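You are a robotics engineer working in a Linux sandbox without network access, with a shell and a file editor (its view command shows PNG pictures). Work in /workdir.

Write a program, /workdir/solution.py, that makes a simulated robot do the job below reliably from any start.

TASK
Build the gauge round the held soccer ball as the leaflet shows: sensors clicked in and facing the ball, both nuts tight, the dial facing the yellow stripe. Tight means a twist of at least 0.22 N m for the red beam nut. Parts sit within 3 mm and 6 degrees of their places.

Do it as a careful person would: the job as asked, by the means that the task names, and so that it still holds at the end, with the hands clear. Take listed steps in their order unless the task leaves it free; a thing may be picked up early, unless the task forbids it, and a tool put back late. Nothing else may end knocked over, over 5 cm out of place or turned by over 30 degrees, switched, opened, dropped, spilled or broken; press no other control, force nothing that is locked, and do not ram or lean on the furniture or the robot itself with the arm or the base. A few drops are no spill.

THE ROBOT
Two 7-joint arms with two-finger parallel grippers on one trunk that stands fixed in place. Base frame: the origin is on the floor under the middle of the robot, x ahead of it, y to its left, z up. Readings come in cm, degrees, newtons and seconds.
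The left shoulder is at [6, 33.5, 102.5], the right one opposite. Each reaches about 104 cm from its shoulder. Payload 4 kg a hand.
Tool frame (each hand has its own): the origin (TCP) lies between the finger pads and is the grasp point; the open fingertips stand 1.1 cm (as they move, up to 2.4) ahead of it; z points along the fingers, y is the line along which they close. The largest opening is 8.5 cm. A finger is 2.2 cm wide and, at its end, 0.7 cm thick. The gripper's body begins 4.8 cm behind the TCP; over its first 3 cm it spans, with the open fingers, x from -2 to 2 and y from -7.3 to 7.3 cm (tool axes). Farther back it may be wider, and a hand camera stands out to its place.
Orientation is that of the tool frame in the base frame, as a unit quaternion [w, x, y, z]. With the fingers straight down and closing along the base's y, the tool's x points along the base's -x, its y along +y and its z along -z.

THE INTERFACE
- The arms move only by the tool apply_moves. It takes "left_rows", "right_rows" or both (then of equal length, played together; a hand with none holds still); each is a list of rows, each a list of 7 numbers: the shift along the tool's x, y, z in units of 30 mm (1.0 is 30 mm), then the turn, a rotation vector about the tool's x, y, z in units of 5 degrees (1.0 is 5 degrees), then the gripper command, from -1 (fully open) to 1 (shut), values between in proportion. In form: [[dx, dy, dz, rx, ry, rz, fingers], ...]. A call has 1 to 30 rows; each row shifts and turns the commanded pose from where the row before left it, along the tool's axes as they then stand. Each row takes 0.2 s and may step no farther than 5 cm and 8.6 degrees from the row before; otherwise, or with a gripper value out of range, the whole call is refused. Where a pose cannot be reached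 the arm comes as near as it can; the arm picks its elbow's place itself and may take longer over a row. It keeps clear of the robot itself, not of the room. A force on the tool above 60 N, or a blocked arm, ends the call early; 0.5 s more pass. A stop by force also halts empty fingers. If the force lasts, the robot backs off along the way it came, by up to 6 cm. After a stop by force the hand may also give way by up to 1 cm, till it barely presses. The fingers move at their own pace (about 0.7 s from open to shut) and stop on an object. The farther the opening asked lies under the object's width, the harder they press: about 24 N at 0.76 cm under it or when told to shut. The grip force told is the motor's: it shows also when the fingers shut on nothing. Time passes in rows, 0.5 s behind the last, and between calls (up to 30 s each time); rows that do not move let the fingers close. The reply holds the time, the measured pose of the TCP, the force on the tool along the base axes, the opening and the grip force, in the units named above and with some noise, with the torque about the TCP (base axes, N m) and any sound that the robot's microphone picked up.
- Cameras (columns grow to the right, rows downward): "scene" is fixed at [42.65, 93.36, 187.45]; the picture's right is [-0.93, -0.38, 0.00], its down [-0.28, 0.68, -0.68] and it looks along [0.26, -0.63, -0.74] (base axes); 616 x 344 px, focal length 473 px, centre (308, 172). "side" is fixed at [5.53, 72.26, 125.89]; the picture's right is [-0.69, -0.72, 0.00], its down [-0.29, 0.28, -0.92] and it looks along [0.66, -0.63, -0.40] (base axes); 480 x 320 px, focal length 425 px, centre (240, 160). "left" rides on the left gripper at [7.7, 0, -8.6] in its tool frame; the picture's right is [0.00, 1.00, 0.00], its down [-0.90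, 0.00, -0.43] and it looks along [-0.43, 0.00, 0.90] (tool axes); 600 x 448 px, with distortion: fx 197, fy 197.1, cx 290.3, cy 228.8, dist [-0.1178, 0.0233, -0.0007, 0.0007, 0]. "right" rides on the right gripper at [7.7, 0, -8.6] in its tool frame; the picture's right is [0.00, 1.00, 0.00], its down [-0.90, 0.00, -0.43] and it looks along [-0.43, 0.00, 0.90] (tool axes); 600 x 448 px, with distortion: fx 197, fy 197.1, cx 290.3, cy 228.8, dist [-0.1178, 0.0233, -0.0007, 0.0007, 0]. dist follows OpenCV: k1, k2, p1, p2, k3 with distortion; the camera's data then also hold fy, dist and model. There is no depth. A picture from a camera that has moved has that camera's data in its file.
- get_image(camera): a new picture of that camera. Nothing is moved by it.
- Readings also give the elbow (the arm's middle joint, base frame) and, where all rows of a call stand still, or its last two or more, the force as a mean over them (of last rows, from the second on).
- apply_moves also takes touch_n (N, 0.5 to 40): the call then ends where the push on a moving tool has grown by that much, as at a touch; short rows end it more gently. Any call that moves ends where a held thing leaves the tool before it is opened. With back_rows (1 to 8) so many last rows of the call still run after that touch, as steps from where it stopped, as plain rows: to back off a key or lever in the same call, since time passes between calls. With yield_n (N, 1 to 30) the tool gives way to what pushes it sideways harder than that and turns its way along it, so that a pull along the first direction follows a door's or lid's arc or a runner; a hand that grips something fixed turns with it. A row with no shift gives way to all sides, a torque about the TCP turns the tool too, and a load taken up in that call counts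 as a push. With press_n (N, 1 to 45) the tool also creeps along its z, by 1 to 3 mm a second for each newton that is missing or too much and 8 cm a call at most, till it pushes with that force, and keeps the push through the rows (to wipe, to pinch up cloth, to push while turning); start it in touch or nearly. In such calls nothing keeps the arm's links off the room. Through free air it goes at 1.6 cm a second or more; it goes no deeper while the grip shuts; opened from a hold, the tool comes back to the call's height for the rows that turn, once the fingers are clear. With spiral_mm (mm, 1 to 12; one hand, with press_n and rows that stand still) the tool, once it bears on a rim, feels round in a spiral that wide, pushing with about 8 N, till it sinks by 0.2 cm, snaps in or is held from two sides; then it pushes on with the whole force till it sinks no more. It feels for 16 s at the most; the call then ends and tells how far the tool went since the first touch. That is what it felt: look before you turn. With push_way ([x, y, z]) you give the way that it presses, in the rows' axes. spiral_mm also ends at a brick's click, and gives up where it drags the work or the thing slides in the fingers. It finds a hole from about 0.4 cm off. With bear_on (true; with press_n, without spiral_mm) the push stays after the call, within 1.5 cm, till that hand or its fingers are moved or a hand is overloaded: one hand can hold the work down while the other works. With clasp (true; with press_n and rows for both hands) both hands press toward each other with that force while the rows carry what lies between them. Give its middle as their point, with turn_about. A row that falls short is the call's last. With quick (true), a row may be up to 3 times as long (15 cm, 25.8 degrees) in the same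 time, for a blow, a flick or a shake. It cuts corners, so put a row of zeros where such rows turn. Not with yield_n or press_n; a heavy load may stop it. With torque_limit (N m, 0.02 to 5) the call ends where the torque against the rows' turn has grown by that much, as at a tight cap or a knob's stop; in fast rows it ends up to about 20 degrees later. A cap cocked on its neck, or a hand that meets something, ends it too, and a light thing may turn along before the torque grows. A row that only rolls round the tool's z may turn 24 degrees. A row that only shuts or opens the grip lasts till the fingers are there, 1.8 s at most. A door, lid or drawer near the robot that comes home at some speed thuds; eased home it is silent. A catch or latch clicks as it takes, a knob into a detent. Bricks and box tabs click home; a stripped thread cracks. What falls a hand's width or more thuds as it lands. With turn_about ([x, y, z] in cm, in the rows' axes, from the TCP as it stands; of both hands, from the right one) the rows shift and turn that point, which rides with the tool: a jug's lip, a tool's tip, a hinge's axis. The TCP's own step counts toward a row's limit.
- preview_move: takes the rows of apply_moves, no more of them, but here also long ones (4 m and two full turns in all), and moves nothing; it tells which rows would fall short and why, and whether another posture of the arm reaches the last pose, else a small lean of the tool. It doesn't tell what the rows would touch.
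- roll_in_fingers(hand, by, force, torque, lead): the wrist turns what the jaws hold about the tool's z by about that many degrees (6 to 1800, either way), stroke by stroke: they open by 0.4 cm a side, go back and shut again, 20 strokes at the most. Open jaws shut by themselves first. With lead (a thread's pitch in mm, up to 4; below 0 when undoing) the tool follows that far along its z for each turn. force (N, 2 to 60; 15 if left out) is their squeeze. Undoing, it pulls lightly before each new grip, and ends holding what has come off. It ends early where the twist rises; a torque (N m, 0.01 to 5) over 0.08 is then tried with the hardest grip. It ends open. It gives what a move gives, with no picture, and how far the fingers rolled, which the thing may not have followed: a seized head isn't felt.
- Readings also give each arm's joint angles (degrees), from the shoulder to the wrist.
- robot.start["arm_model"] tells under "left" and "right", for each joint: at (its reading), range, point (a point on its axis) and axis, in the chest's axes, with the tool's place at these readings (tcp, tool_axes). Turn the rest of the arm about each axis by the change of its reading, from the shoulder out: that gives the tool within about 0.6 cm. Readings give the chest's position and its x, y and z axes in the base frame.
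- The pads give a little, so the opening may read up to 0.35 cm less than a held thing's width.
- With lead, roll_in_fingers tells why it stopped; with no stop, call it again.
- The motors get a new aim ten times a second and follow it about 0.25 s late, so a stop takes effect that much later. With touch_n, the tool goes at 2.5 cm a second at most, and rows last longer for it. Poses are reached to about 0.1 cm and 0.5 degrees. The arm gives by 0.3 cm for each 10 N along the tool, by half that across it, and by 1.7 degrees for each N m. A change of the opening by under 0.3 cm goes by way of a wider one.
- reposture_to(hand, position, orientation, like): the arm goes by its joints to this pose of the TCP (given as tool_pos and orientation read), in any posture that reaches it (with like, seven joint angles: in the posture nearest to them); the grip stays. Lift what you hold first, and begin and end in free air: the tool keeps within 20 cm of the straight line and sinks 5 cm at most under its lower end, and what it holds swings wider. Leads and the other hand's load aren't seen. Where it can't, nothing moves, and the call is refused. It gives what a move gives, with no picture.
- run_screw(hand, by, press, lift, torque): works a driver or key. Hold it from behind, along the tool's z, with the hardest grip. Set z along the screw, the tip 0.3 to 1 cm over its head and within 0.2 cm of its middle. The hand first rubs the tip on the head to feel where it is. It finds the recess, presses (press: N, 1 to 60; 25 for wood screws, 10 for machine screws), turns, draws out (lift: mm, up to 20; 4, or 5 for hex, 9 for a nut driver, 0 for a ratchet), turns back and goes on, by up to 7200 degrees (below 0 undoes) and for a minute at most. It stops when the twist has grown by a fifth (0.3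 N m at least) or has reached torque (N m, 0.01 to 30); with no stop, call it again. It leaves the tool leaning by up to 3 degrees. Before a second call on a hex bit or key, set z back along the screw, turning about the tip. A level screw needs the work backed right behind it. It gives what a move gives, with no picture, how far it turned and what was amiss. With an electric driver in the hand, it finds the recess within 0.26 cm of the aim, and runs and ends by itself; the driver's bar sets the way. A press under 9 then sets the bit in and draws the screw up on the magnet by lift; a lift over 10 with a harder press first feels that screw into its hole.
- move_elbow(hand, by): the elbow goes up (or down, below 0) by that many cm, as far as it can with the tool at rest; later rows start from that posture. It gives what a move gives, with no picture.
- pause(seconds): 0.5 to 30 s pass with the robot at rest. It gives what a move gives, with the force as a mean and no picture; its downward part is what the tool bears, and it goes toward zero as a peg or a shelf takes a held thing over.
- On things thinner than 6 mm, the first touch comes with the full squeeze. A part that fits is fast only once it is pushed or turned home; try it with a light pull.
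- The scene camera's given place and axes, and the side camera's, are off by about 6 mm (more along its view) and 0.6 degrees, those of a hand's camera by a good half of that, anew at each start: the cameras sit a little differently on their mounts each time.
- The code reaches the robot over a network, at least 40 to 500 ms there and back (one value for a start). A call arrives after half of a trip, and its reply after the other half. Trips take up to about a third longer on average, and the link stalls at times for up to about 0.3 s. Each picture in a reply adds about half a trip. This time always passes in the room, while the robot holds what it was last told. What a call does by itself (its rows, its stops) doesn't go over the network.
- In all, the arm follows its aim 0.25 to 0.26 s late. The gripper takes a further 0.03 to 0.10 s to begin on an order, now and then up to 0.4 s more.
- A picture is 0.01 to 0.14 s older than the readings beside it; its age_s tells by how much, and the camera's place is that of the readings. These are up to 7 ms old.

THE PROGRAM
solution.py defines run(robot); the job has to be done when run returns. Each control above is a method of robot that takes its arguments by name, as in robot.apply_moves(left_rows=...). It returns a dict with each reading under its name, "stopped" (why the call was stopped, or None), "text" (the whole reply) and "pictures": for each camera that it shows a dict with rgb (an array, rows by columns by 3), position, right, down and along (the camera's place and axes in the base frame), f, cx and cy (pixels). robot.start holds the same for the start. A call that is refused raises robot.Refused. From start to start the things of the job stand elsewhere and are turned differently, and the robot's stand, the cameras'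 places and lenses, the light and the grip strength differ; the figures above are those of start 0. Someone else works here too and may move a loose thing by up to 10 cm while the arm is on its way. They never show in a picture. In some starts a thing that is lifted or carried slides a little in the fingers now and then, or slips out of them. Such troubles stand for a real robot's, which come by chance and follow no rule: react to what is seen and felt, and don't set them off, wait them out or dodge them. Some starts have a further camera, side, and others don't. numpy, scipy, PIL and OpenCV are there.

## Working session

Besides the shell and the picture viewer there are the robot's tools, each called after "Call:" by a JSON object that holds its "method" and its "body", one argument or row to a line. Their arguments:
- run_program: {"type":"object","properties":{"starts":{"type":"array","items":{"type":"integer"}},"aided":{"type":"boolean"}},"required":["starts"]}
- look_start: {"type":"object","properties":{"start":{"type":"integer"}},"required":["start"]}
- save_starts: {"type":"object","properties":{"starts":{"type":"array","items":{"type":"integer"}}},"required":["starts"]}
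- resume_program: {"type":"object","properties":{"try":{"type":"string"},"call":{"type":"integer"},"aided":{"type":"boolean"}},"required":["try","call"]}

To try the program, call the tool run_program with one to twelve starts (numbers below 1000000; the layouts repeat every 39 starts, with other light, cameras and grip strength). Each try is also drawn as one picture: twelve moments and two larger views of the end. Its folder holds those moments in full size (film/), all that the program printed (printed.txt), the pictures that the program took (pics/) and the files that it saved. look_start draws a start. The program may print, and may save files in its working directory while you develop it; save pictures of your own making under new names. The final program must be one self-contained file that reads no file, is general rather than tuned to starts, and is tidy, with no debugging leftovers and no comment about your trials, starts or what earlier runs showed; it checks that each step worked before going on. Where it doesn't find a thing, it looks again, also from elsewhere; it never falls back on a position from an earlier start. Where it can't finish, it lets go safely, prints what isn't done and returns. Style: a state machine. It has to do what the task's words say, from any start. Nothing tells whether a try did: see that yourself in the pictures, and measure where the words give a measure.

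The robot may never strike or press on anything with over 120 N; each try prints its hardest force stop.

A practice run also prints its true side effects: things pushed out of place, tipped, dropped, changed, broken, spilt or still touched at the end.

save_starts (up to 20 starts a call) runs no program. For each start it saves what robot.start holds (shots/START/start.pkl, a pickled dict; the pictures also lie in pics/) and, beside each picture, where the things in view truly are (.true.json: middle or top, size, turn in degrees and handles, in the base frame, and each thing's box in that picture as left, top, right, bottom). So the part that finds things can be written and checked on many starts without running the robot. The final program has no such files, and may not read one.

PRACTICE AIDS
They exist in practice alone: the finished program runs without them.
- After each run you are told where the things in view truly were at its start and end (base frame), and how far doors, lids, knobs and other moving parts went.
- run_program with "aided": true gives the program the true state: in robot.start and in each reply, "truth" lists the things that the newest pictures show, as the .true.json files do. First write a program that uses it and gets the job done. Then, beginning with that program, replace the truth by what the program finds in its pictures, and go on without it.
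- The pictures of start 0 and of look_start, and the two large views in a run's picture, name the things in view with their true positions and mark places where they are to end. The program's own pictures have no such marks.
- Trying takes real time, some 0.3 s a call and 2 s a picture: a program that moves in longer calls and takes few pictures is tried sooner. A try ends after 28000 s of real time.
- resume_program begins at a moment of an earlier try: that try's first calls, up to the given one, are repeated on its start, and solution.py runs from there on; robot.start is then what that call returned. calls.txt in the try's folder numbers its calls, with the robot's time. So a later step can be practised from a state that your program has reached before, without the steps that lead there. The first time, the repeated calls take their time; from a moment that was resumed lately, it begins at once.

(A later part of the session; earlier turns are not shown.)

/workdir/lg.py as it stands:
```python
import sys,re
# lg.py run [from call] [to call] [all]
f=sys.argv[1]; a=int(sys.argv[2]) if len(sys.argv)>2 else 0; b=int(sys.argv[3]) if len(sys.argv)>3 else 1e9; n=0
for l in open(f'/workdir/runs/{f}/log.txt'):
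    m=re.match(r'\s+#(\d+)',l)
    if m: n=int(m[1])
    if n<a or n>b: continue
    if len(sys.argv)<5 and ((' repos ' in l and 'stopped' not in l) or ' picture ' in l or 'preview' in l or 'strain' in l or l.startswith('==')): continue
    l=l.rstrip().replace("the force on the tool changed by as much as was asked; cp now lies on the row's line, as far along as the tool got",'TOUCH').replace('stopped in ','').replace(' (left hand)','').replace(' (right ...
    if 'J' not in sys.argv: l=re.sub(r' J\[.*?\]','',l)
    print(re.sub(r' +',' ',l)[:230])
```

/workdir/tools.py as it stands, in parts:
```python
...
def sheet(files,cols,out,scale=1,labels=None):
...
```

View /workdir/runs/021_start24/film.png

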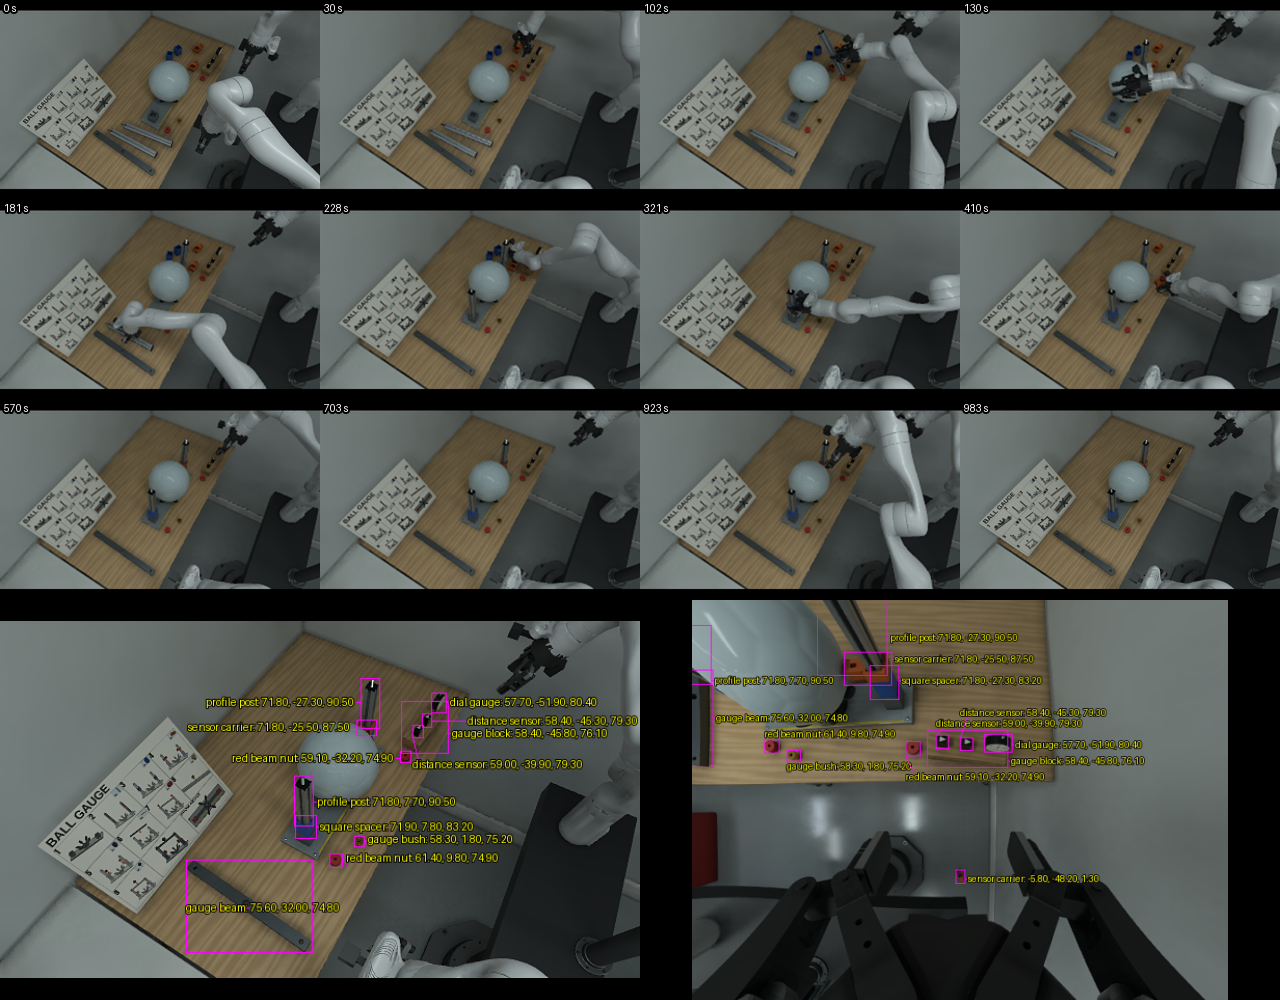

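```bash
cd /workdir && grep -n "dial/plan" runs/021_start23/log.txt | head -2; python3 lg.py 021_start23 585 625 | cut -c1-220; cat sm.py | head -40
```

```text
995:== dial/plan n 558 cpu 163 mem 318
1093:== dial/plan n 615 cpu 170 mem 318
 #585 t1264.4 r apply2 p[ 71.5 -9.6 114.33] F[-0.5 -0.5 0.1] T[0.01 0.0 0.03] w5.51/35.3
 #586 t1265.4 r apply2 p[ 71.26 -10.18 114.37] F[-0.5 0.3 -1.3] T[0.03 0.02 -0.01] w5.51/35.2
 #587 t1267.5 r apply26 {touch_n: 5} p[ 71.21 -10.21 113.53] F[-0.3 0.4 0.5] T[0.04 0.03 0.03] w5.51/35.8 row 8: TOUCH
height 4.57
 #588 t1268.4 r apply2 p[ 71.21 -10.15 114.22] F[-1.0 0.3 -1.6] T[-0.03 0.02 -0.01] w5.51/35.7
 #589 t1269.5 r apply2 p[ 71.84 -9.59 114.18] F[1.1 0.4 -2.3] T[0.0 -0.02 0.07] w5.51/35.0
 #590 t1271.7 r apply25 {touch_n: 5} p[ 71.79 -9.65 113.51] F[-0.3 -0.2 0.2] T[0.0 -0.03 0.0] w5.51/35.2 row 8: TOUCH
height 4.55
 #591 t1273.4 r apply2 p[ 71.8 -9.63 114.43] F[-0.3 -0.1 -1.2] T[-0.02 0.03 0.01] w5.51/35.7
 #592 t1274.4 r apply2 p[ 71.29 -9.53 114.43] F[-0.3 0.4 -0.5] T[0.02 0.02 -0.01] w5.51/34.9
 #593 t1277.5 r apply26 {touch_n: 5} p[ 71.13 -9.47 112.51] F[-0.8 2.6 -0.2] T[0.14 0.05 0.01] w5.51/35.7 row 13: TOUCH
height 3.55
 #594 t1278.5 r apply2 p[ 71.23 -9.57 113.28] F[-0.9 2.3 -1.9] T[0.11 0.02 -0.01] w5.51/35.4
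 #595 t1279.5 r apply2 p[ 71.81 -9.81 113.3 ] F[-0.2 6.7 0.3] T[0.44 0.05 0.03] w5.45/35.2
 #596 t1281.7 r apply22 {touch_n: 5} p[ 71.79 -9.78 112.44] F[-1.1 -0.2 -0.1] T[0.08 0.04 0.02] w5.45/34.2 row 8: TOUCH
height 3.48
 #597 t1282.6 r apply2 p[ 71.78 -9.79 113.21] F[-0.2 -0.7 -1.2] T[0.0 0.03 -0.02] w5.45/33.7
 #598 t1284.2 r apply1 p[ 71.54 -9.87 113.09] F[0.2 -0.3 -2.2] T[0.01 -0.03 0.02] w5.45/34.3
 #599 t1286.2 r apply21 {touch_n: 5} p[ 71.44 -9.85 112.45] F[-0.6 0.0 0.2] T[0.04 0.02 0.01] w5.45/34.0 row 7: TOUCH
height 3.49
 #600 t1287.4 r apply16 {touch_n: 5} p[ 71.43 -9.86 112.44] F[0.3 1.5 0.3] T[0.1 0.02 0.0] w5.45/34.2 row 3: TOUCH
height 3.48
 #601 t1300.8 r apply3 {spiral_mm: 5 press_n: 12} p[ 71.08 -10.24 110.32] F[-0.22 0.43 5.74] T[0.05 0.03 0.01] w5.45/34.2 row 3: it sank and bears again or is held from two sides the right tool went since the first touch
height 1.36
 #602 t1302.0 r apply12 {touch_n: 5} p[ 71.05 -10.25 110.32] F[0.0 1.2 1.4] T[0.01 0.05 0.0] w5.45/34.0 row 3: TOUCH
height 1.36
 #603 t1307.2 r apply3 {spiral_mm: 5 press_n: 12} p[ 70.78 -10.6 109.18] F[-1.5 -0.31 5.05] T[0.0 0.01 0.02] w5.45/34.2 row 3: it sank and bears again or is held from two sides the right tool went since the first touch: 
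height 0.22
 #604 t1308.2 r apply1 p[ 70.78 -10.6 109.18] F[-0.19 0.17 -0.06] T[0.03 0.01 0.03] w7.34/0.0 heard: thud
 #605 t1309.6 r apply4 p[ 66.78 -10.63 116.1 ] F[-0.2 -1.3 -0.1] T[0.02 0.0 0.02] w7.34/0.1
 match inspect [-0.55 -0.16 -0.09][-0.3 -4. -2.9] sup 0.49 n 34 sc 0.18 ERR [-26.91 12.93 31.88] tilt 90/4
SETBACK it is not to be seen where it was left
 #608 t1313.0 r apply11 p[ 42.05 -42. 107.87] F[-0.2 -0.3 0.0] T[0.0 0.0 0.01] w7.34/0.1
 #609 t1314.2 l apply1 p[ 42.07 37.97 108.05] F[-0.15 -0.18 0.17] T[0.0 0.03 -0.04] w8.51/0.0
 #611 t1317.7 l apply13 p[ 59.9 -4.8 119.17] F[0.0 0.3 0.2] T[-0.05 0.02 0.0] w8.51/0.0
 #614 t1319.5 l apply4 p[ 59.85 8.18 117.18] F[0.1 0.0 0.1] T[-0.01 -0.01 0.0] w8.51/0.1
 found dial [ 71.7 -9.8 106.6] lean 2 yaw 176 sup 0.28 n 52 sc 0.08 true [98.3 -23.0 75.0] tilt 90
 found dial [ 99. -23. 75.] lean 90 yaw -170 sup 0.88 n 137 sc 0.82 true [98.3 -23.0 75.0] tilt 90
 found dial [ 99.3 -23.3 74.5] lean 91 yaw 169 sup 0.85 n 132 sc 0.83 true [98.3 -23.0 75.0] tilt 90
 found dial [ 99. -23. 75.] lean 90 yaw -170 sup 0.88 n 137 sc 0.82 true [98.3 -23.0 75.0] tilt 90
SETBACK there is no way to take it to its place
 #617 t1326.4 l apply10 p[ 41.84 37.97 108.13] F[0.1 0.2 0.6] T[0.0 0.03 -0.03] w8.51/0.0
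 #618 t1327.4 r apply1 p[ 42.09 -41.97 107.87] F[0.22 -0.08 0.09] T[0.01 0.01 -0.02] w8.49/0.1
 #620 t1330.5 r apply11 p[ 81.8 -40.1 95.04] F[-0.7 -0.7 -1.1] T[0.01 -0.04 -0.02] w8.49/0.0
 #623 t1332.7 r apply7 p[ 78.81 -45.12 94.23] F[0.4 -1.0 -0.5] T[-0.02 -0.03 0.0] w8.49/0.0
 found dial [ 97.7 -23.3 75. ] lean 90 yaw 159 sup 0.65 n 107 sc 0.79 true [98.3 -23.0 75.0] tilt 90
 found dial [ 97.9 -22.9 74.6] lean 91 yaw 7 sup 0.72 n 121 sc 0.80 true [98.3 -23.0 75.0] tilt 90
 found dial [ 97.7 -23.3 75. ] lean 90 yaw 159 sup 0.65 n 107 sc 0.79 true [98.3 -23.0 75.0] tilt 90
SETBACK there is no way to take it to its place
SETBACK there is no way to take it to its place
# sm.py out run:n[:kind] ... : overlays of logged matches
import sys
from dev import *
ims=[];labs=[]
for a in sys.argv[2:]:
    run,n,*k=a.split(':'); n=int(n); v=load_view(run,n)
    K=globals()[(k[0] if k else v.d['tag'].split('/')[0].split()[-1]).upper()]
    m=pickle.load(open(f'runs/{run}/m{n:04d}.pkl','rb'))
    ims.append(show(v,K,m['pose'],size=420,pad=45)); labs.append(a+' '+v.d['tag'])
sheet(ims,min(3,len(ims)),sys.argv[1],labels=labs)
```

```bash
cd /workdir && python3 lg.py 021_start23 558 585 | cut -c1-220; cat dev.py | head -60; cat src/b_parts.py
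```

```text
 match inspect [-0.01 0.11 0.02][-0.1 -0.3 0. ] sup 0.69 n 38 sc 0.53 ERR [ 0.03 -0.09 -0.02] tilt 0/0
plan True 0 right 3.88 0.02 p[ 56.9 -49.5 82.5] yaw-6 pitch30 camup 7.40 -> p[ 71.5 -9.9 108.9] yaw-0 pitch30 camup 7.40
 #559 t1223.7 r apply1 p[ 64.85 -5.63 110.73] F[0.0 -0.08 0.1] T[-0.01 0.0 -0.04] w7.35/0.1
 #561 t1228.5 r apply14 p[ 53.1 -49.26 89.29] F[-0.2 0.4 0.3] T[0.04 0.01 0.02] w7.35/0.1
 posture off [-46. 25. -28. 120. 17. 9. 2.] [-50. 27. -34. 119. 35. 11. -15.]
 match approach [-0.04 0.01 0. ][ 0. 0. -1.1] sup 0.66 n 49 sc 0.49 ERR [-0.05 -0.15 0.11] tilt 1/0
 #563 t1233.1 r apply5 {touch_n: 6} p[ 56.94 -49.35 82.52] F[0.6 -0.2 -0.2] T[-0.02 0.01 -0.03] w7.35/0.1
 match alone [ 0.06 -0.02 -0. ][ 0. -0. 1.6] sup 0.49 n 36 sc 0.45 ERR [ 0.02 -0.17 0.11] tilt 1/0
 match between [ 0.02 -0. -0. ][ 0. 0. -0.8] sup 0.55 n 81 sc 0.51 ERR [-0.03 -0.15 0.11] tilt 1/0
 #565 t1234.1 r apply1 {touch_n: 6} p[ 56.96 -49.51 82.5 ] F[-0.2 0.5 -0.9] T[-0.02 0.0 -0.03] w7.35/0.1
 #566 t1236.1 r apply1 p[ 56.96 -49.52 82.51] F[0.09 0.1 0.55] T[0.05 0.04 -0.04] w5.58/36.5
 #567 t1242.0 r apply26 p[ 71.46 -9.94 114.71] F[0.2 0.2 -1.4] T[0.01 0.0 0.0] w5.51/34.9
 match hold [-0.13 0.01 0.11][0.6 0.5 0. ] sup 0.80 n 45 sc 0.31 ERR [ 0.02 -0.47 -0.01] tilt 8/1 prior [ 0.07 -0.49 0.15]
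 #569 t1243.3 r apply1 p[ 71.58 -9.91 114.85] F[0.3 0.9 -1.9] T[0.0 0.0 -0.01] w5.51/35.6
 #570 t1244.0 r apply1 p[ 71.6 -9.92 114.93] F[-0.2 -0.3 -1.2] T[-0.02 0.0 0.0] w5.51/35.3
 #571 t1244.8 r apply1 p[ 71.46 -9.88 114.99] F[0.3 -0.5 -1.5] T[-0.01 0.01 0.0] w5.51/35.0
 #572 t1247.3 r apply29 {touch_n: 5} p[ 71.51 -9.83 113.5 ] F[-0.2 0.1 0.5] T[-0.03 0.02 -0.01] w5.51/35.4 row 10: TOUCH
height 4.54
 #573 t1248.3 r apply2 p[ 71.52 -9.83 114.26] F[0.3 -0.2 -1.7] T[-0.03 -0.01 0.01] w5.51/35.1
 #574 t1249.1 r apply1 p[ 71.24 -9.97 114.34] F[0.6 0.2 -1.8] T[-0.02 0.0 0.02] w5.51/35.1
 #575 t1251.2 r apply27 {touch_n: 5} p[ 71.18 -9.97 113.51] F[-0.2 0.6 0.2] T[-0.02 0.0 0.0] w5.51/34.6 row 8: TOUCH
height 4.55
 #576 t1252.2 r apply2 p[ 71.18 -9.9 114.29] F[-0.4 -0.1 -2.0] T[0.01 0.03 0.04] w5.51/35.3
 #577 t1253.3 r apply2 p[ 71.84 -9.85 114.22] F[0.1 0.6 -0.8] T[0.0 0.02 0.0] w5.51/35.3
 #578 t1255.4 r apply25 {touch_n: 5} p[ 71.77 -9.87 113.51] F[0.5 0.0 -0.8] T[0.03 0.01 -0.01] w5.51/34.9 row 8: TOUCH
height 4.55
 #579 t1256.3 r apply2 p[ 71.8 -9.83 114.38] F[-0.2 -0.1 -0.4] T[-0.03 0.0 0.0] w5.51/35.5
 #580 t1257.1 r apply1 p[ 71.5 -10.24 114.35] F[0.6 0.1 -1.0] T[-0.03 0.01 0.04] w5.51/34.8
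 #581 t1259.3 r apply27 {touch_n: 5} p[ 71.56 -10.25 113.5 ] F[0.2 -0.2 -0.2] T[-0.02 0.05 0.0] w5.51/34.5 row 8: TOUCH
height 4.54
 #582 t1260.3 r apply2 p[ 71.58 -10.23 114.27] F[0.4 0.2 -1.5] T[-0.04 0.0 -0.01] w5.51/35.0
 #583 t1261.2 r apply2 p[ 71.53 -9.6 114.32] F[0.1 0.4 -1.0] T[-0.01 0.0 0.02] w5.51/35.0
 #584 t1263.4 r apply27 {touch_n: 5} p[ 71.46 -9.64 113.52] F[0.7 0.7 0.7] T[0.0 -0.04 -0.04] w5.51/35.4 row 8: TOUCH
height 4.56
 #585 t1264.4 r apply2 p[ 71.5 -9.6 114.33] F[-0.5 -0.5 0.1] T[0.01 0.0 0.03] w5.51/35.3
import sys,glob,os
from devlog import *
_src=''.join(open(f).read() for f in sorted(glob.glob('/workdir/src/[a-y]_*.py')))
exec(compile(_src,'/workdir/_all.py','exec'),globals())
open('/workdir/_all.py','w').write(_src)
from tools import *
def tool_of(o,h):
    q=o[h+'_orientation']; T=np.eye(4); T[:3,:3]=Rotation.from_quat([*q[1:],q[0]]).as_matrix(); T[:3,3]=o[h+'_tool_pos']; return T
def overlay(sightings,values,scale=3,pad=15,size=None,gam=0.75):
    v=sightings[0].view
    allp=np.concatenate([s.pixels(values,s.points) for s in sightings if len(s.points)])
    lo=np.maximum(allp.min(0)-pad,0).astype(int); hi=np.minimum(allp.max(0)+pad,v.lens.size).astype(int)
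    if size: scale=size/max(hi-lo)
    im=cv2.resize((255*(v.smooth[lo[1]:hi[1],lo[0]:hi[0]]/255)**gam).astype(np.uint8),None,fx=scale,fy=scale,interpolation=cv2.INTER_CUBIC)
    for s in sightings:
        if not len(s.points): continue
        m=s.misses(values)
        for p,e,w in zip(s.pixels(values,s.points),m,s.weights):
            q=(p-lo+0.5)*scale-0.5
            cv2.circle(im,(int(round(q[0])),int(round(q[1]))),1,(0,255,0) if abs(e)<0.6 and w>0.15 else ((255,0,0) if w>0.15 else (0,128,255)),-1)
    return im
class DimSighting(Sighting):
    """shape rebuilt from values"""
    def __init__(s,view,make,idx,place,**k):
        s.make,s.idx,s.cache=make,idx,{}
        super().__init__(view,None,place,**k)
    def shp(s,values):
        k=tuple(np.round(values[s.idx],6))
        if k not in s.cache: s.cache[k]=s.make(*k)
        return s.cache[k]
    def measure(s,values,reach):
        s.shape=s.shp(values); s.sel=s.pick(values); s.cur=None; Sighting.measure(s,values,reach)
    def misses(s,values):
        sh=s.shp(values); assert len(sh.points)==len(s.shape.points)
        return ((s.pixels(values,sh.points[s.sel])-s.found)*s.normals).sum(1)
class FixedShape(Shape):
    def __init__(s,n): super().__init__(); s.n=n
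    def edge(s,a,b,*r):
        L=np.linalg.norm(np.subtract(a,b)); s.spacing=L/s.n; Shape.edge(s,a,b,*r)
def true_parts(things):
    out=[]
    for t in things:
        c=t['centre']; n=t['name']; y=t['yaw']; z0,z1=t['foot_top_z']; T=shift(c[0],c[1],z0)@turn(z=y)
        if n=='profile post': out.append((POST,shift(*c)@turn(z=y)@turn(x=-t['tilt'])@shift(z=-15.3)))
        if n=='square spacer': out.append((SPACER,T))
        if n=='sensor carrier': out.append((CARRIER,T@shift(-1.8)))
        if n=='gauge beam': out.append((BEAM,T))
        if n=='gauge bush': out.append((BUSH,T@shift(z=1.4)))
        if n=='red beam nut': out.append((NUT,T))
        if n=='distance sensor': out.append((SENSOR,T@shift(z=1.0)))
        if n=='dial gauge': out.append((DIAL,T@turn(z=90)@shift(z=3.6)))
    return out

def load_view(run,n,lens=None):
    d=pickle.load(open(f'/workdir/runs/{run}/p{n:04d}.pkl','rb')); p=d['pic']; p['rgb']=cv2.imread(f'/workdir/runs/{run}/p{n:04d}.png')[...,::-1].copy()
    if lens is None:
        lens=Lens(p,camera_pose(p)@inverse(d['given'])); lens.mount=d['mount']; lens.wood=d['wood']
    v=View(p,lens,d['opening']); v.d=d; return v
def show(v,kind,pose,size=400,pad=20,**k):
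    s=Sighting(v,kind.shape,lambda x:pose,**k); s.measure(None,2)


# --------------------------------------------------------------------------- the gripper

WIDEST = 8.54
PAD_LENGTH = 3.75


def fingertip(opening):
    """How far the fingertips stand ahead of the TCP."""
    return -3.3 + math.sqrt(5.75 ** 2 - (opening / 2 - 0.57) ** 2)


def finger_joints(opening):
    """In the tool's y-z plane: the pad's hinge, the knuckle and the end of the driving link."""
    hinge = np.array([opening / 2 + 0.75, fingertip(opening) - 4.45])
    swing = math.radians(40) - math.asin((opening / 2 - 0.57) / 5.75)
    crank = np.array([3.06 + 3.4 * math.cos(swing - 0.2), -8.35 + 3.4 * math.sin(swing - 0.2)])
    return hinge, hinge + [1.8, -0.65], crank


def gripper_boxes(opening):
    """What of its own gripper a hand camera can have in its way, in tool axes."""
    half, tip = opening / 2, fingertip(opening)
    hinge, knuckle, crank = finger_joints(opening)
    finger = [box(-1.1, 1.1, half, half + 0.7, tip - PAD_LENGTH, tip),
              box(-0.7, 0.7, half + 0.7, half + 1.4, tip - PAD_LENGTH, tip - 0.7),
              box(-1.45, 1.45, half + 0.1, half + 3.1, tip - 5.4, tip - 3.8),
              bar((1.32, -7.75), hinge, 1.4, 3.9), bar(crank, knuckle, 1.4, 3.5)]
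    return finger + placed(turn(z=180), finger) + [box(-1.9, 1.9, -3.2, 3.2, -10, -5.1)]


@functools.lru_cache(64)
def gripper_balls(opening):
    """The gripper, its camera and the wrist as balls (x, y, z, radius) in tool axes."""
    half, tip = opening / 2, fingertip(opening)
    hinge, knuckle, crank = finger_joints(opening)
    balls = [(x, half + 0.35, tip - s, 0.35) for x in (-0.8, 0, 0.8) for s in (0.3, 1.2, 2.2, 3.3)]
    balls += [(x, half + 0.9, tip - s, 0.45) for x in (-0.25, 0.25) for s in (1.1, 2.0, 3.0)]
    balls += [(x, *at, 0.62) for x in (-0.85, 0, 0.85) for at in (hinge, (hinge + knuckle) / 2, knuckle)]
    for share in (0.25, 0.5, 0.75, 1.0):
        balls += [(x, *(knuckle + (crank - knuckle) * share), 0.7) for x in (-1.2, 0, 1.2)]
    for share in (0.25, 0.5, 0.75):
        balls += [(x, *(hinge + (np.array([1.32, -7.75]) - hinge) * share), 0.65) for x in (-1.35, 1.35)]
    balls += [(x, -y, z, r) for x, y, z, r in balls]
    balls += [(0, y, z, 2.0) for y, z in ((-1.2, -7.0), (1.2, -7.0), (-2.4, -8.8), (2.4, -8.8))]
    balls += [(x, y, -11.6, 1.8) for x, y in circle(2.3, sides=8)]
    balls += [(0, 0, -z, 4.4) for z in (14.5, 17, 19.5, 22)] + [(0, 0, -z, 5.4) for z in (25, 28)]
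    balls += [(-4.7, y, z, 1.8) for y in (-0.8, 0.8) for z in (-9.3, -11.4)]
    balls += [(8.2, 0, -10.1, 2.4), (6.2, 0, -11.2, 1.2), (4.6, 0, -12.0, 1.2)]
    balls += [(x, y, -15.5, 2.1) for x in (5.0, 7.2) for y in (-4.3, -2.1, 0, 2.1, 4.3)]
    return np.array(balls)


def pad_edges():
    """The edges of the wide-open pads that a hand camera sees, in tool axes."""
    shape, side, rubber, back = Shape(0.25), 0.965, 0.29, 0.825
    for sign in (1, -1):
        for ends in ([(-0.65, 0, 0), (0.65, 0, 0)], [(-side, 0, -0.4), (-side, 0, -3)], [(side, 0.1, 0), (side, 0.75, 0)],
                     [(side, back, -0.2), (side, back, -3.2)], [(side, rubber, -0.3), (side, rubber, -3.2)]):
            shape.edge(*(np.array(ends) + [0, 4.215, 0.86]) * [1, sign, 1], UP, UP, Shape.OUTLINE, np.eye(4))
    return shape


# --------------------------------------------------------------------------- the gauge's parts
# Each part's own z points up when it is built in; its origin is where it bears on its seat.

POST_REACH = 17.5       # from the ball's middle to either post
PLATE_THICKNESS = 1.2
SOCKET_HEIGHT = 5.0
POST_LENGTH = 27.8
STUD_LENGTH = 2.8
SPACER_HEIGHT = 6.0
CARRIER_HEIGHT = 2.6
SENSOR_REACH = 4.3      # from a post's axis to its sensor's peg
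SENSOR_HEIGHT = 3.2
PEG_LENGTH = 1.0
BEAM_THICKNESS = 1.6
NUT_HEIGHT = 1.8
FLANGE_HEIGHT = 1.0
BUSH_SHANK = 1.4
DIAL_STEM = 3.6         # how much of the dial's stem is in the block
DIAL_MIDDLE = 4.3       # from there up to the middle of the face
BALL_RADIUS = 11.0
BALL_HEIGHT = 14.9      # its middle over the plate
BLOCK_HEIGHT = 4.2      # the wooden block that the sensors and the dial come in
DIAL_HOLE = 6.1         # from the block's middle


def base_shape():
    """Origin on the plate's top under the ball, y along it, the stripe on the side of -x."""
    shape = Shape(0.5).prism(rectangle(-6, 6, -22, 22), -PLATE_THICKNESS, 0)
    shape.outline(rectangle(-5.8, -5.2, -20, 20), 0)
    shape.drop((shape.points[:, 0] < -5.7) & (shape.points[:, 2] == 0))
    shape.spacing = 0.25
    for y in (-POST_REACH, POST_REACH):
        shape.prism(square(2.27, 0, y), 0, SOCKET_HEIGHT)
    return shape.bulk(circle(4.5), 0, 3).bulk(circle(10), 3, 8)


def block_shape():
    return Shape().bulk(rectangle(-9.5, 9.5, -3, 3), -BLOCK_HEIGHT, 0)


def post_shape():
    shape = Shape(0.4).prism(square(1.45), 0, POST_LENGTH)
    shape.tell([(0, 0, z) for z in (0.6, 1.4, POST_LENGTH - 0.8, POST_LENGTH + 1.5, POST_LENGTH + 2.2)],
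               [(0, 0, -1.6), (0, 0, -2.2)] + [(x, y, POST_LENGTH + 2) for x, y in square(1.1)])
    shape.spacing = 0.2
    return shape.prism(circle(0.4, sides=12), POST_LENGTH, POST_LENGTH + STUD_LENGTH)


def spacer_shape():
    shape = Shape().prism(square(1.97), 0, SPACER_HEIGHT)
    return shape.outline(square(1.56), SPACER_HEIGHT).outline(square(1.56), 0, -1)


def carrier_shape():
    shape = Shape().prism(square(2.18), 0, CARRIER_HEIGHT).prism(rectangle(2.1, 5.78, -1.4, 1.4), 0, CARRIER_HEIGHT)
    shape.outline(square(1.56), CARRIER_HEIGHT).outline(square(1.56), 0, -1)
    return shape.outline(rectangle(SENSOR_REACH - 0.65, SENSOR_REACH + 0.65, -0.45, 0.45), CARRIER_HEIGHT)


def sensor_shape():
    """The window and the arrow's point are on the side of +x."""
    shape = Shape(0.15).prism(rectangle(-1.13, 1.15, -0.83, 0.83), 0, SENSOR_HEIGHT)
    shape.outline(np.array([[-0.42, -0.63], [1.15, 0], [-0.42, 0.63]]), SENSOR_HEIGHT + 0.05)
    return shape.bulk(rectangle(-0.6, 0.6, -0.4, 0.4), -PEG_LENGTH, 0)


def beam_shape():
    shape = Shape(0.4).prism(rectangle(-19.48, 19.48, -1.47, 1.47), 0, BEAM_THICKNESS)
    for x, radius in ((-POST_REACH, 0.58), (0, 0.88), (POST_REACH, 0.58)):
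        shape.outline(circle(radius, x, sides=16), BEAM_THICKNESS)
    return shape.tell([(x, y, 0.8) for x in (-18.8, 18.8) for y in (-0.9, 0.9)],
                      [(x, y, 0.8) for x in (-20.8, 20.8) for y in (-0.9, 0.9)])


def nut_shape():
    shape = Shape().prism(circle(1.67), 0, NUT_HEIGHT)
    return shape.outline(circle(0.43, sides=12), NUT_HEIGHT).outline(circle(0.43, sides=12), 0, -1)


def bush_shape():
    shape = Shape().prism(circle(1.27), 0, FLANGE_HEIGHT).prism(circle(0.75), -BUSH_SHANK, 0)
    return shape.outline(circle(0.47, sides=12), FLANGE_HEIGHT)


def dial_shape():
    """The face is on the side of -x."""
    case = shift(z=DIAL_MIDDLE) @ turn(y=-90)
    shape = Shape().prism(circle(2.75, sides=48), -0.98, 0.98, case)
    shape.kinds[np.isclose(shape.points[:, 0], -0.98)] = Shape.ROUND      # the front rim shows only from the side
    shape.outline(circle(2.53, sides=48), 1.03, frame=case)
    shape.bulk(circle(0.6), 0, 1.5).bulk(circle(0.4), -DIAL_STEM, 0)
    knob = circle(0.32, sides=12)
    return shape.bulk(knob, DIAL_MIDDLE + 2.8, DIAL_MIDDLE + 3.85).outline(knob, DIAL_MIDDLE + 3.85)


PADS, BASE, BLOCK = pad_edges(), base_shape(), block_shape()
```

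```bash
cd /workdir && export OPENBLAS_NUM_THREADS=1 && cat > t1.py <<'E'
from dev import *
ims=[]
for run,n in (('021_start23',564),('021_start23',568)):
    im=cv2.imread(f'runs/{run}/p{n:04d}.png')[...,::-1]
    ims.append(cv2.resize((255*(im[130:420,130:450]/255)**.7).astype(np.uint8),None,fx=2,fy=2,interpolation=cv2.INTER_CUBIC))
sheet(ims,2,'o.png')
E
python3 t1.py; cat src/f_finding.py
```

```text
# --------------------------------------------------------------------------- finding things

CELL = 0.5
CHART = np.stack(np.meshgrid(np.arange(BENCH_FRONT, BENCH_BACK + 10, CELL), np.arange(BENCH_RIGHT, BENCH_LEFT, CELL),
                             indexing="ij"), -1)


def on_bench(points, margin=0.0):
    x, y = points[..., 0], points[..., 1]
    return (x > BENCH_FRONT + margin) & (x < BENCH_BACK + 10) & (y > BENCH_RIGHT + margin) & (y < BENCH_LEFT - margin)


def wood_tint(views):
    """The bench's colour in one camera: the warmer half of what lies where the bench is."""
    samples = []
    for view in views:
        rows, columns = (index[::40] for index in np.nonzero(view.open_pixels()))
        samples.append(view.tints()[rows, columns][on_bench(view.on_level(np.c_[columns, rows], BENCH_TOP), 2)])
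    samples = np.concatenate(samples)
    warmth = samples[:, 1] + samples[:, 2]
    return np.median(samples[warmth > np.median(warmth)], 0)


def tint_at(views, colour, points):
    """The mean likeness to a colour of what the views show at some points."""
    values = [read_pixels(view.likeness(colour), view.project(points)[0][None])[0, view.in_plain_sight(points)]
              for view in views]
    return np.concatenate(values + [[0.0]]).mean()


def find_stripe(views):
    """The base's rough pose from its yellow stripe, or None."""
    top = BENCH_TOP + PLATE_THICKNESS
    points = np.concatenate([view.on_level(np.argwhere(view.likeness("yellow") * view.open_pixels() > 0.5)[:, ::-1], top)
                             for view in views if (view.likeness("yellow") > 0.5).any()] + [np.zeros((0, 3))])
    points = np.unique(np.round(points[on_bench(points), :2] * 4), axis=0) / 4
    if len(points) < 60:
        return None
    pairs = points[DICE.integers(len(points), size=(300, 2))]
    across = unit(pairs[:, 0] - pairs[:, 1])[:, ::-1] * [1, -1]
    near = np.abs(((points - pairs[:, :1]) * across[:, None]).sum(2)) < 0.7
    points = points[near[(near.sum(1) * across.any(1)).argmax()]]
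    way = np.linalg.svd(points - points.mean(0), full_matrices=False)[2][0]
    places = np.sort((points - points.mean(0)) @ way)
    start = places[(np.searchsorted(places, places + 40.5) - np.arange(len(places))).argmax()]
    end = places[places < start + 40.5][-1]
    if end - start < 37:
        return None
    middle = shift(*(points.mean(0) + way * (start + end) / 2), top) @ turn(z=math.degrees(math.atan2(way[1], way[0])))
    plate = np.array([[-3.5, y, 0] for y in (-21, -14, -12, 12, 14, 21)])
    return max((middle @ turn(z=side) @ shift(5.5) for side in (90, -90)),
               key=lambda pose: tint_at(views, "grey", carry(pose, plate)))


def calibrate(views, base):
    """The base's exact pose, or None. Each lens learns how it really sits on its gripper.

    The base's edges give a first fit; the cameras' own open fingers then sharpen it.
    """
    place, ball = Freedom(np.zeros(6), np.zeros(3)).mover(base), carry(base, BALL_HEIGHT * UP)
    lenses = list(dict.fromkeys(view.lens for view in views))
    spread = np.array([1, 1, 0.05, 0.02, 0.02, 2] + [0.4, 0.4, 0.4, 0.5, 0.5, 0.5] * len(lenses))
    plates, pads = [], []
    for i, lens in enumerate(lenses, 1):
        def mount(values, i=i, given=lens.given):
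            return given @ nudge(values[6 * i:6 * i + 6])
        plates.append([Sighting(view, BASE, place, ball=ball, mount=mount) for view in views if view.lens is lens])
        pads.append([PadSighting(view, mount) for view in views if view.lens is lens])
    values = np.zeros(len(spread))
    for _ in range(6):
        values = Fit(sum(plates, []), spread, values, (8, 7, 6, 5, 4, 3, 2, 2)).values
        values = Fit(sum(plates + pads, []), spread, values, (6, 5, 4, 3, 2, 2, 1.5)).values
        supports = [np.concatenate([sighting.hits(values) for sighting in group]).mean() for group in plates + pads]
        LOG("calib", values, np.array(supports), six(place(values)))  # dev
        if min(supports[:len(lenses)]) > 0.65 and min(supports[len(lenses):]) > 0.8:
            for lens, group in zip(lenses, pads):
                lens.mount = group[0].mount(values)
            Lens.gripper_mask.cache_clear()
            return place(values)
        values = values + DICE.normal(0, spread / 5)
    return None


def resemblance(view, shown, kind, poses, reach):
    """For each pose, summed over its edges in sight: how well they show, and their number.

    An edge counts for its contrast, a silhouette also for the part's colour ending there.
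    reach is in pixels to either side.
    """
    shape, some, eye = kind.shape, kind.coarse, view.camera[:3, 3]
    eyes = np.einsum("nij,ni->nj", poses[:, :3, :3], eye - poses[:, :3, 3])
    toward = unit(eyes[:, None] - shape.points[some])
    a, b = (toward * shape.normals_a[some]).sum(2), (toward * shape.normals_b[some]).sum(2)
    pose, edge = np.nonzero((a * b < 0) | ((np.minimum(a, b) > 0.2) & (shape.kinds[some] == Shape.OUTLINE)))
    silhouette, sample = (a * b < 0)[pose, edge], some[edge]
    out = np.cross(shape.tangents[sample], toward[pose, edge])
    out *= np.sign((out * (shape.normals_a + shape.normals_b)[sample]).sum(1) + 1e-9)[:, None]
    to_camera = (inverse(view.camera) @ poses)[pose]
    points = np.einsum("nij,nj->ni", to_camera[:, :3, :3], shape.points[sample]) + to_camera[:, :3, 3]
    pixels, inside = view.lens.project(points)
    step = reach * unit(view.lens.project(points + 0.05 * np.einsum("nij,nj->ni", to_camera[:, :3, :3], out))[0] - pixels)

    def read(image, side):
        columns, rows = np.clip(np.round(pixels + side * step), 0, view.lens.size - 1).astype(int).T
        return image[rows, columns]

    likeness = view.likeness(kind.colour)
    weight = inside * read(shown, 1) * read(shown, -1)
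    contrast = ramp(np.linalg.norm(read(view.smooth, 1) - read(view.smooth, -1), axis=1), 8, 40)
    colour = read(likeness, -1) - 0.7 * read(likeness, 1)
    merit = np.where(silhouette, 0.3 * contrast + 0.7 * colour, contrast * 0.8)
    sums, counts = np.bincount(pose, weight * merit, len(poses)), np.bincount(pose, weight, len(poses))
    pixels, inside = view.project(carry(poses, shape.telltales[:, :3]))
    columns, rows = np.moveaxis(np.clip(np.round(pixels), 0, view.lens.size - 1).astype(int), -1, 0)
    weight = 3 * inside * shown[rows, columns]
    return sums + (weight * (0.3 + (likeness[rows, columns] - 0.5) * shape.telltales[:, 3])).sum(1), counts + weight.sum(1)


def jostle(poses, pivot, frame, spread):
    """Each pose moved by chance along the frame's axes and turned about its pivot."""
    steps = DICE.normal(size=(len(poses), 6)) * spread
    turns = Rotation.from_rotvec(steps[:, 3:] @ frame[:3, :3].T, degrees=True).as_matrix()
    pivots, moved = carry(poses, pivot[None])[:, 0], poses.copy()
    moved[:, :3, :3] = turns @ poses[:, :3, :3]
    moved[:, :3, 3] = pivots + steps[:, :3] @ frame[:3, :3].T - moved[:, :3, :3] @ pivot
    return moved


class Freedom:
    """How far a part's pose may be off, along and about a frame's axes, round a pivot in the part."""

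    def __init__(self, spread, pivot, frame=np.eye(4)):
        self.spread, self.pivot, self.frame = np.array(spread, float), np.asarray(pivot, float), frame

    def mover(self, pose):
        at = self.frame.copy()
        at[:3, 3] = carry(pose, self.pivot)
        rest = inverse(at) @ pose
        return lambda values: at @ nudge(values[:6]) @ rest

    def spreads_between(self, pose, other):
        """How far apart two poses are, counted in spreads, by the widest gap."""
        at = moved_to(self.frame, carry(pose, self.pivot))
        step = inverse(at) @ other @ inverse(pose) @ at
        return (np.abs(np.r_[step[:3, 3], rotation_vector(step)]) / (self.spread + [0.1, 0.1, 0.1, 1, 1, 1])).max()


def lying(kind, pose=None):
    """The freedom of a part that rests on something level. An upright round part keeps its turn."""
    keeps_turn = pose is not None and len(kind.alike) > 4 and abs(pose[2, 2]) > 0.95
    return Freedom([0.7, 0.7, 0.02, 0.1, 0.1, 0.01 if keeps_turn else min(20, 90 / kind.size)], kind.middle)


def propped(kind, pose, scale=1.0):
    """The freedom of a part that may also lean, or lie higher or lower."""
    lean_by = min(8, 40 / kind.size)
    return Freedom(np.array([0.4, 0.4, 0.4, lean_by, lean_by, lying(kind, pose).spread[5] / 2]) * scale, kind.middle)


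def seated(kind):
    """The freedom of a part that its seat guides."""
    lean_by = min(2, 25 / kind.size)
    return Freedom([0.2, 0.2, 0.4, lean_by, lean_by, min(lying(kind, AS_BUILT).spread[5], 2)], kind.middle)


def gripped(kind, tool, held, scale=1.0):
    """The freedom of a part that may have slid between the pads. The dial may also roll on them."""
    aside, roll = (0.1, 2) if kind is DIAL else (0.03, 0.3)
    return Freedom([0.3 * scale, aside, 0.3 * scale, roll, 3 * scale, roll], inverse(held)[:3, 3], tool)


class Match:
    """A part's pose that fits some views, and how sure it is."""

    def __init__(self, pose, fit, score):
        self.pose, self.score = pose, score
        self.support, self.count, self.samples = fit.support, fit.count, fit.samples
        self.merit = (self.support + score) / 2

    @property
    def sure(self):
        return self.count >= 25 and self.support > 0.4 and self.merit > 0.5

    @property
    def likely(self):
        """Enough for a part that is where it was thought to be."""
        return self.sure or (self.count >= 12 and self.support > 0.65)

    @property
    def refuted(self):
        return self.samples >= 40 and self.merit < 0.28


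class Search:
    """Looks for one kind of part in some views; boxes and the ball are known things in them."""

    def __init__(self, views, kind, boxes, ball):
        self.views, self.kind, self.ball = views, kind, ball
        self.blockers = Solids(boxes) if boxes else None
        self.shown = [view.open_pixels() for view in views]

    def scores(self, poses, reach):
        totals, spots = np.zeros((2, len(poses))), carry(poses, self.kind.spots)
        for view, shown in zip(self.views, self.shown):
            pixels, inside = view.project(spots)
            columns, rows = np.moveaxis(np.clip(pixels, 0, view.lens.size - 1).astype(int), -1, 0)
            seen = (inside * shown[rows, columns]).any(1)
            if seen.any():
                totals[:, seen] += resemblance(view, shown, self.kind, poses[seen], reach)
        return totals[0] / (totals[1] + 8)

    def chart(self, height):
        """The bench from above: how well the views agree on the part's colour at a height."""
        points = np.c_[CHART.reshape(-1, 2), np.full(CHART.size // 2, height)]
        sums, counts = np.zeros((2, len(points)))
        for view, shown in zip(self.views, self.shown):
            pixels, inside = view.project(points)
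            columns, rows = np.round(pixels[inside]).astype(int).T
            sums[inside] += shown[rows, columns] * view.likeness(self.kind.colour)[rows, columns]
            counts[inside] += shown[rows, columns]
        return (sums / (counts + 0.1)).reshape(CHART.shape[:2]).astype(np.float32)

    def proposals(self, rest):
        """Poses of one rest whose footprint covers the colour on the chart, with none round it."""
        kind, poses, merits = self.kind, [], []
        chart, half = self.chart(carry(rest, kind.middle)[2]), int((kind.size / 2 + 3) / CELL)
        for spin in spins(2 if kind.long else 15):
            inside = np.zeros((2 * half + 1,) * 2, np.float32)
            for (x, y, _), radius in zip(carry(spin @ rest, kind.balls[:, :3]) / CELL + half, kind.balls[:, 3] / CELL):
                cv2.circle(inside, (round(y), round(x)), round(radius - 0.3), 1, -1)
            ring = cv2.dilate(inside, np.ones((11, 11))) - cv2.dilate(inside, np.ones((7, 7)))
            cover = cv2.filter2D(chart, -1, inside / inside.sum() - 0.7 * ring / ring.sum(), borderType=cv2.BORDER_CONSTANT)
            rows, columns = np.nonzero((cover > 0.15) & (cover >= cv2.dilate(cover, np.ones((5, 5)))))
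            poses += [shift(*place) @ spin @ rest for place in CHART[rows, columns]]
            merits += list(cover[rows, columns])
        return [poses[i] for i in np.argsort(merits)[::-1][:300]]

    def breed(self, poses, freedom, families=6):
        """Improves the best few unlike poses by trial, from coarse to fine."""
        scores, heads = self.scores(poses, 4), []
        middles = carry(poses, self.kind.middle[None])[:, 0]
        while len(heads) < families and scores.max(initial=0) > 0.15:
            best = scores.argmax()
            heads.append(poses[best])
            turned = np.abs(poses[:, :3, :3] - poses[best, :3, :3]).max((1, 2)) > 0.5
            away = np.abs((middles - middles[best]) @ poses[best, :3, :3])
            scores[(away < np.maximum(self.kind.extent / 2, 1.5)).all(1) & (~turned | self.kind.long)] = 0
        heads = np.reshape(heads, (-1, 4, 4))
        for scale, reach in ((1, 4), (0.7, 3), (0.4, 3), (0.25, 2), (0.12, 1.5)):
            if len(heads):
                young = jostle(np.repeat(heads, 60, 0), freedom.pivot, freedom.frame, freedom.spread * scale)
                young[::60] = heads
                heads = young[self.scores(young, reach).reshape(-1, 60).argmax(1) + 60 * np.arange(len(heads))]
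        return heads

    def fit(self, pose, freedom, reaches=(3, 2, 2)):
        place = freedom.mover(pose)
        fit = Fit([Sighting(view, self.kind.shape, place, self.blockers, self.ball) for view in self.views],
                  freedom.spread, reaches=reaches)
        pose = place(fit.values)
        return Match(pose, fit, self.scores(pose[None], 2)[0])

    def near(self, pose, freedom):
        """The part where it is thought to be, or as far from there as its freedom lets it be."""
        def worth(match):
            return match.merit - 0.025 * min(freedom.spreads_between(pose, match.pose), 3) ** 2

        match = self.fit(pose, freedom, (4, 3, 2, 2))
        if match.count < 25 or match.support < 0.85:
            tries = jostle(np.tile(pose, (500, 1, 1)), freedom.pivot, freedom.frame, freedom.spread)
            bred = self.breed(tries, Freedom(freedom.spread / 2, freedom.pivot, freedom.frame), 2)
            others = [self.fit(other, freedom) for other in (*bred, *tries[np.argsort(-self.scores(tries, 3))[:4]])]
            match = max([match] + [other for other in others if other.support > match.support - 0.08
                                   and worth(other) > worth(match) + 0.03], key=worth)
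        return self.fit(match.pose @ turn(z=180), freedom) if self.facing(match.pose) < -1 else match

    def leave_out(self, boxes):
        """Keeps the search off the pixels that show the ball, the leaflet or some known things."""
        self.shown = [view.open_pixels([*boxes, LEAFLET, NEXT_TABLE], self.ball) for view in self.views]

    def anywhere(self, rests):
        """The best match among the part's poses at rest, wherever on the bench it is."""
        freedom = lying(self.kind)
        poses = np.reshape([pose for rest in rests for pose in self.proposals(rest)], (-1, 4, 4))
        heads = self.breed(poses, freedom, 4 + 2 * len(rests))
        heads = heads[on_bench(carry(heads, self.kind.middle[None])[:, 0], 1.5)]
        scores = self.scores(heads, 2)
        rivals = [heads[i] for i in np.argsort(-scores)[:3 + len(rests) // 3] if scores[i] > scores.max() - 0.2]
        matches = [self.fit(pose, freedom) for rival in rivals for pose in self.variants(rival)]
        return max(matches, key=lambda match: match.merit + 0.04 * match.pose[2, 2], default=None)

    def variants(self, pose):
        """Settles what a fit leaves open: which way a part faces, and where a long part's ends may be."""
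        pose = self.fit(pose, lying(self.kind)).pose
        if self.kind in (DIAL, SENSOR) and (self.kind is DIAL or abs(self.facing(pose)) > 1):
            return [pose if self.facing(pose) >= 0 else pose @ turn(z=180)]
        middle, way = shift(*carry(pose, self.kind.middle)), pose[:3, self.kind.extent.argmax()]
        poses = np.array([shift(*way * slide) @ middle @ spin @ inverse(middle) @ pose for spin in spins(180)
                          for slide in (np.arange(-8, 8, 0.2) if self.kind.long else [0])])
        pose = poses[self.scores(poses, 2).argmax()]
        return [shift(*way * slide) @ pose for slide in ((-0.6, 0, 0.6) if self.kind.long else [0])]

    def facing(self, pose):
        """Over 1 where a dial or sensor plainly faces the way that its pose has it, under -1 where it faces back."""
        shows = {DIAL: self.face_shows, SENSOR: self.arrow_shows}.get(self.kind)
        return sum(shows(view, pose) for view in self.views) if shows else 0.0

    def face_shows(self, view, dial):
        """Compares the side of the dial that is in view with its white face or its dark back."""
        slant = unit(carry(inverse(dial), view.camera[:3, 3]) - DIAL_MIDDLE * UP)[0]
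        points = carry(dial, np.array([[np.sign(slant), y, DIAL_MIDDLE + z] for y, z in circle(1.4, sides=12)]))
        white = read_pixels(view.likeness("pale"), view.project(points)[0][None])[0] - 0.4
        return -slant * ramp(abs(slant), 0.1, 0.3) * white[view.in_plain_sight(points, self.blockers, self.ball)].sum()

    def arrow_shows(self, view, sensor):
        """Compares the top of the sensor with its white arrow, pointing either way."""
        x, y = (grid.ravel() for grid in np.meshgrid(np.linspace(-1, 1, 21), np.linspace(-0.7, 0.7, 15)))
        points = carry(sensor, np.c_[x, y, np.full(len(x), SENSOR_HEIGHT + 0.05)])
        seen = view.in_plain_sight(points, self.blockers, self.ball)
        if seen.mean() < 0.6 or unit(view.camera[:3, 3] - points[0]) @ sensor[:3, 2] < 0.25:
            return 0.0
        light = read_pixels(view.smooth[..., 1], view.project(points[seen])[0][None])[0]
        slides = np.array(list(itertools.product(np.arange(-0.4, 0.41, 0.1), np.arange(-0.3, 0.31, 0.1))))
        fits = []
        for sign in (1, -1):
            ahead, aside = sign * x[seen] - slides[:, :1], np.abs(y[seen] - slides[:, 1:])
            arrow = ramp(np.minimum(ahead + 0.42, 0.37 * (1.15 - ahead) - 0.93 * aside), -0.12, 0.12)
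            fits.append((unit(arrow - arrow.mean(1, keepdims=True)) @ unit(light - light.mean())).max())
        return 20 * (fits[0] - fits[1]) * ramp(max(fits), 0.6, 0.8)
```

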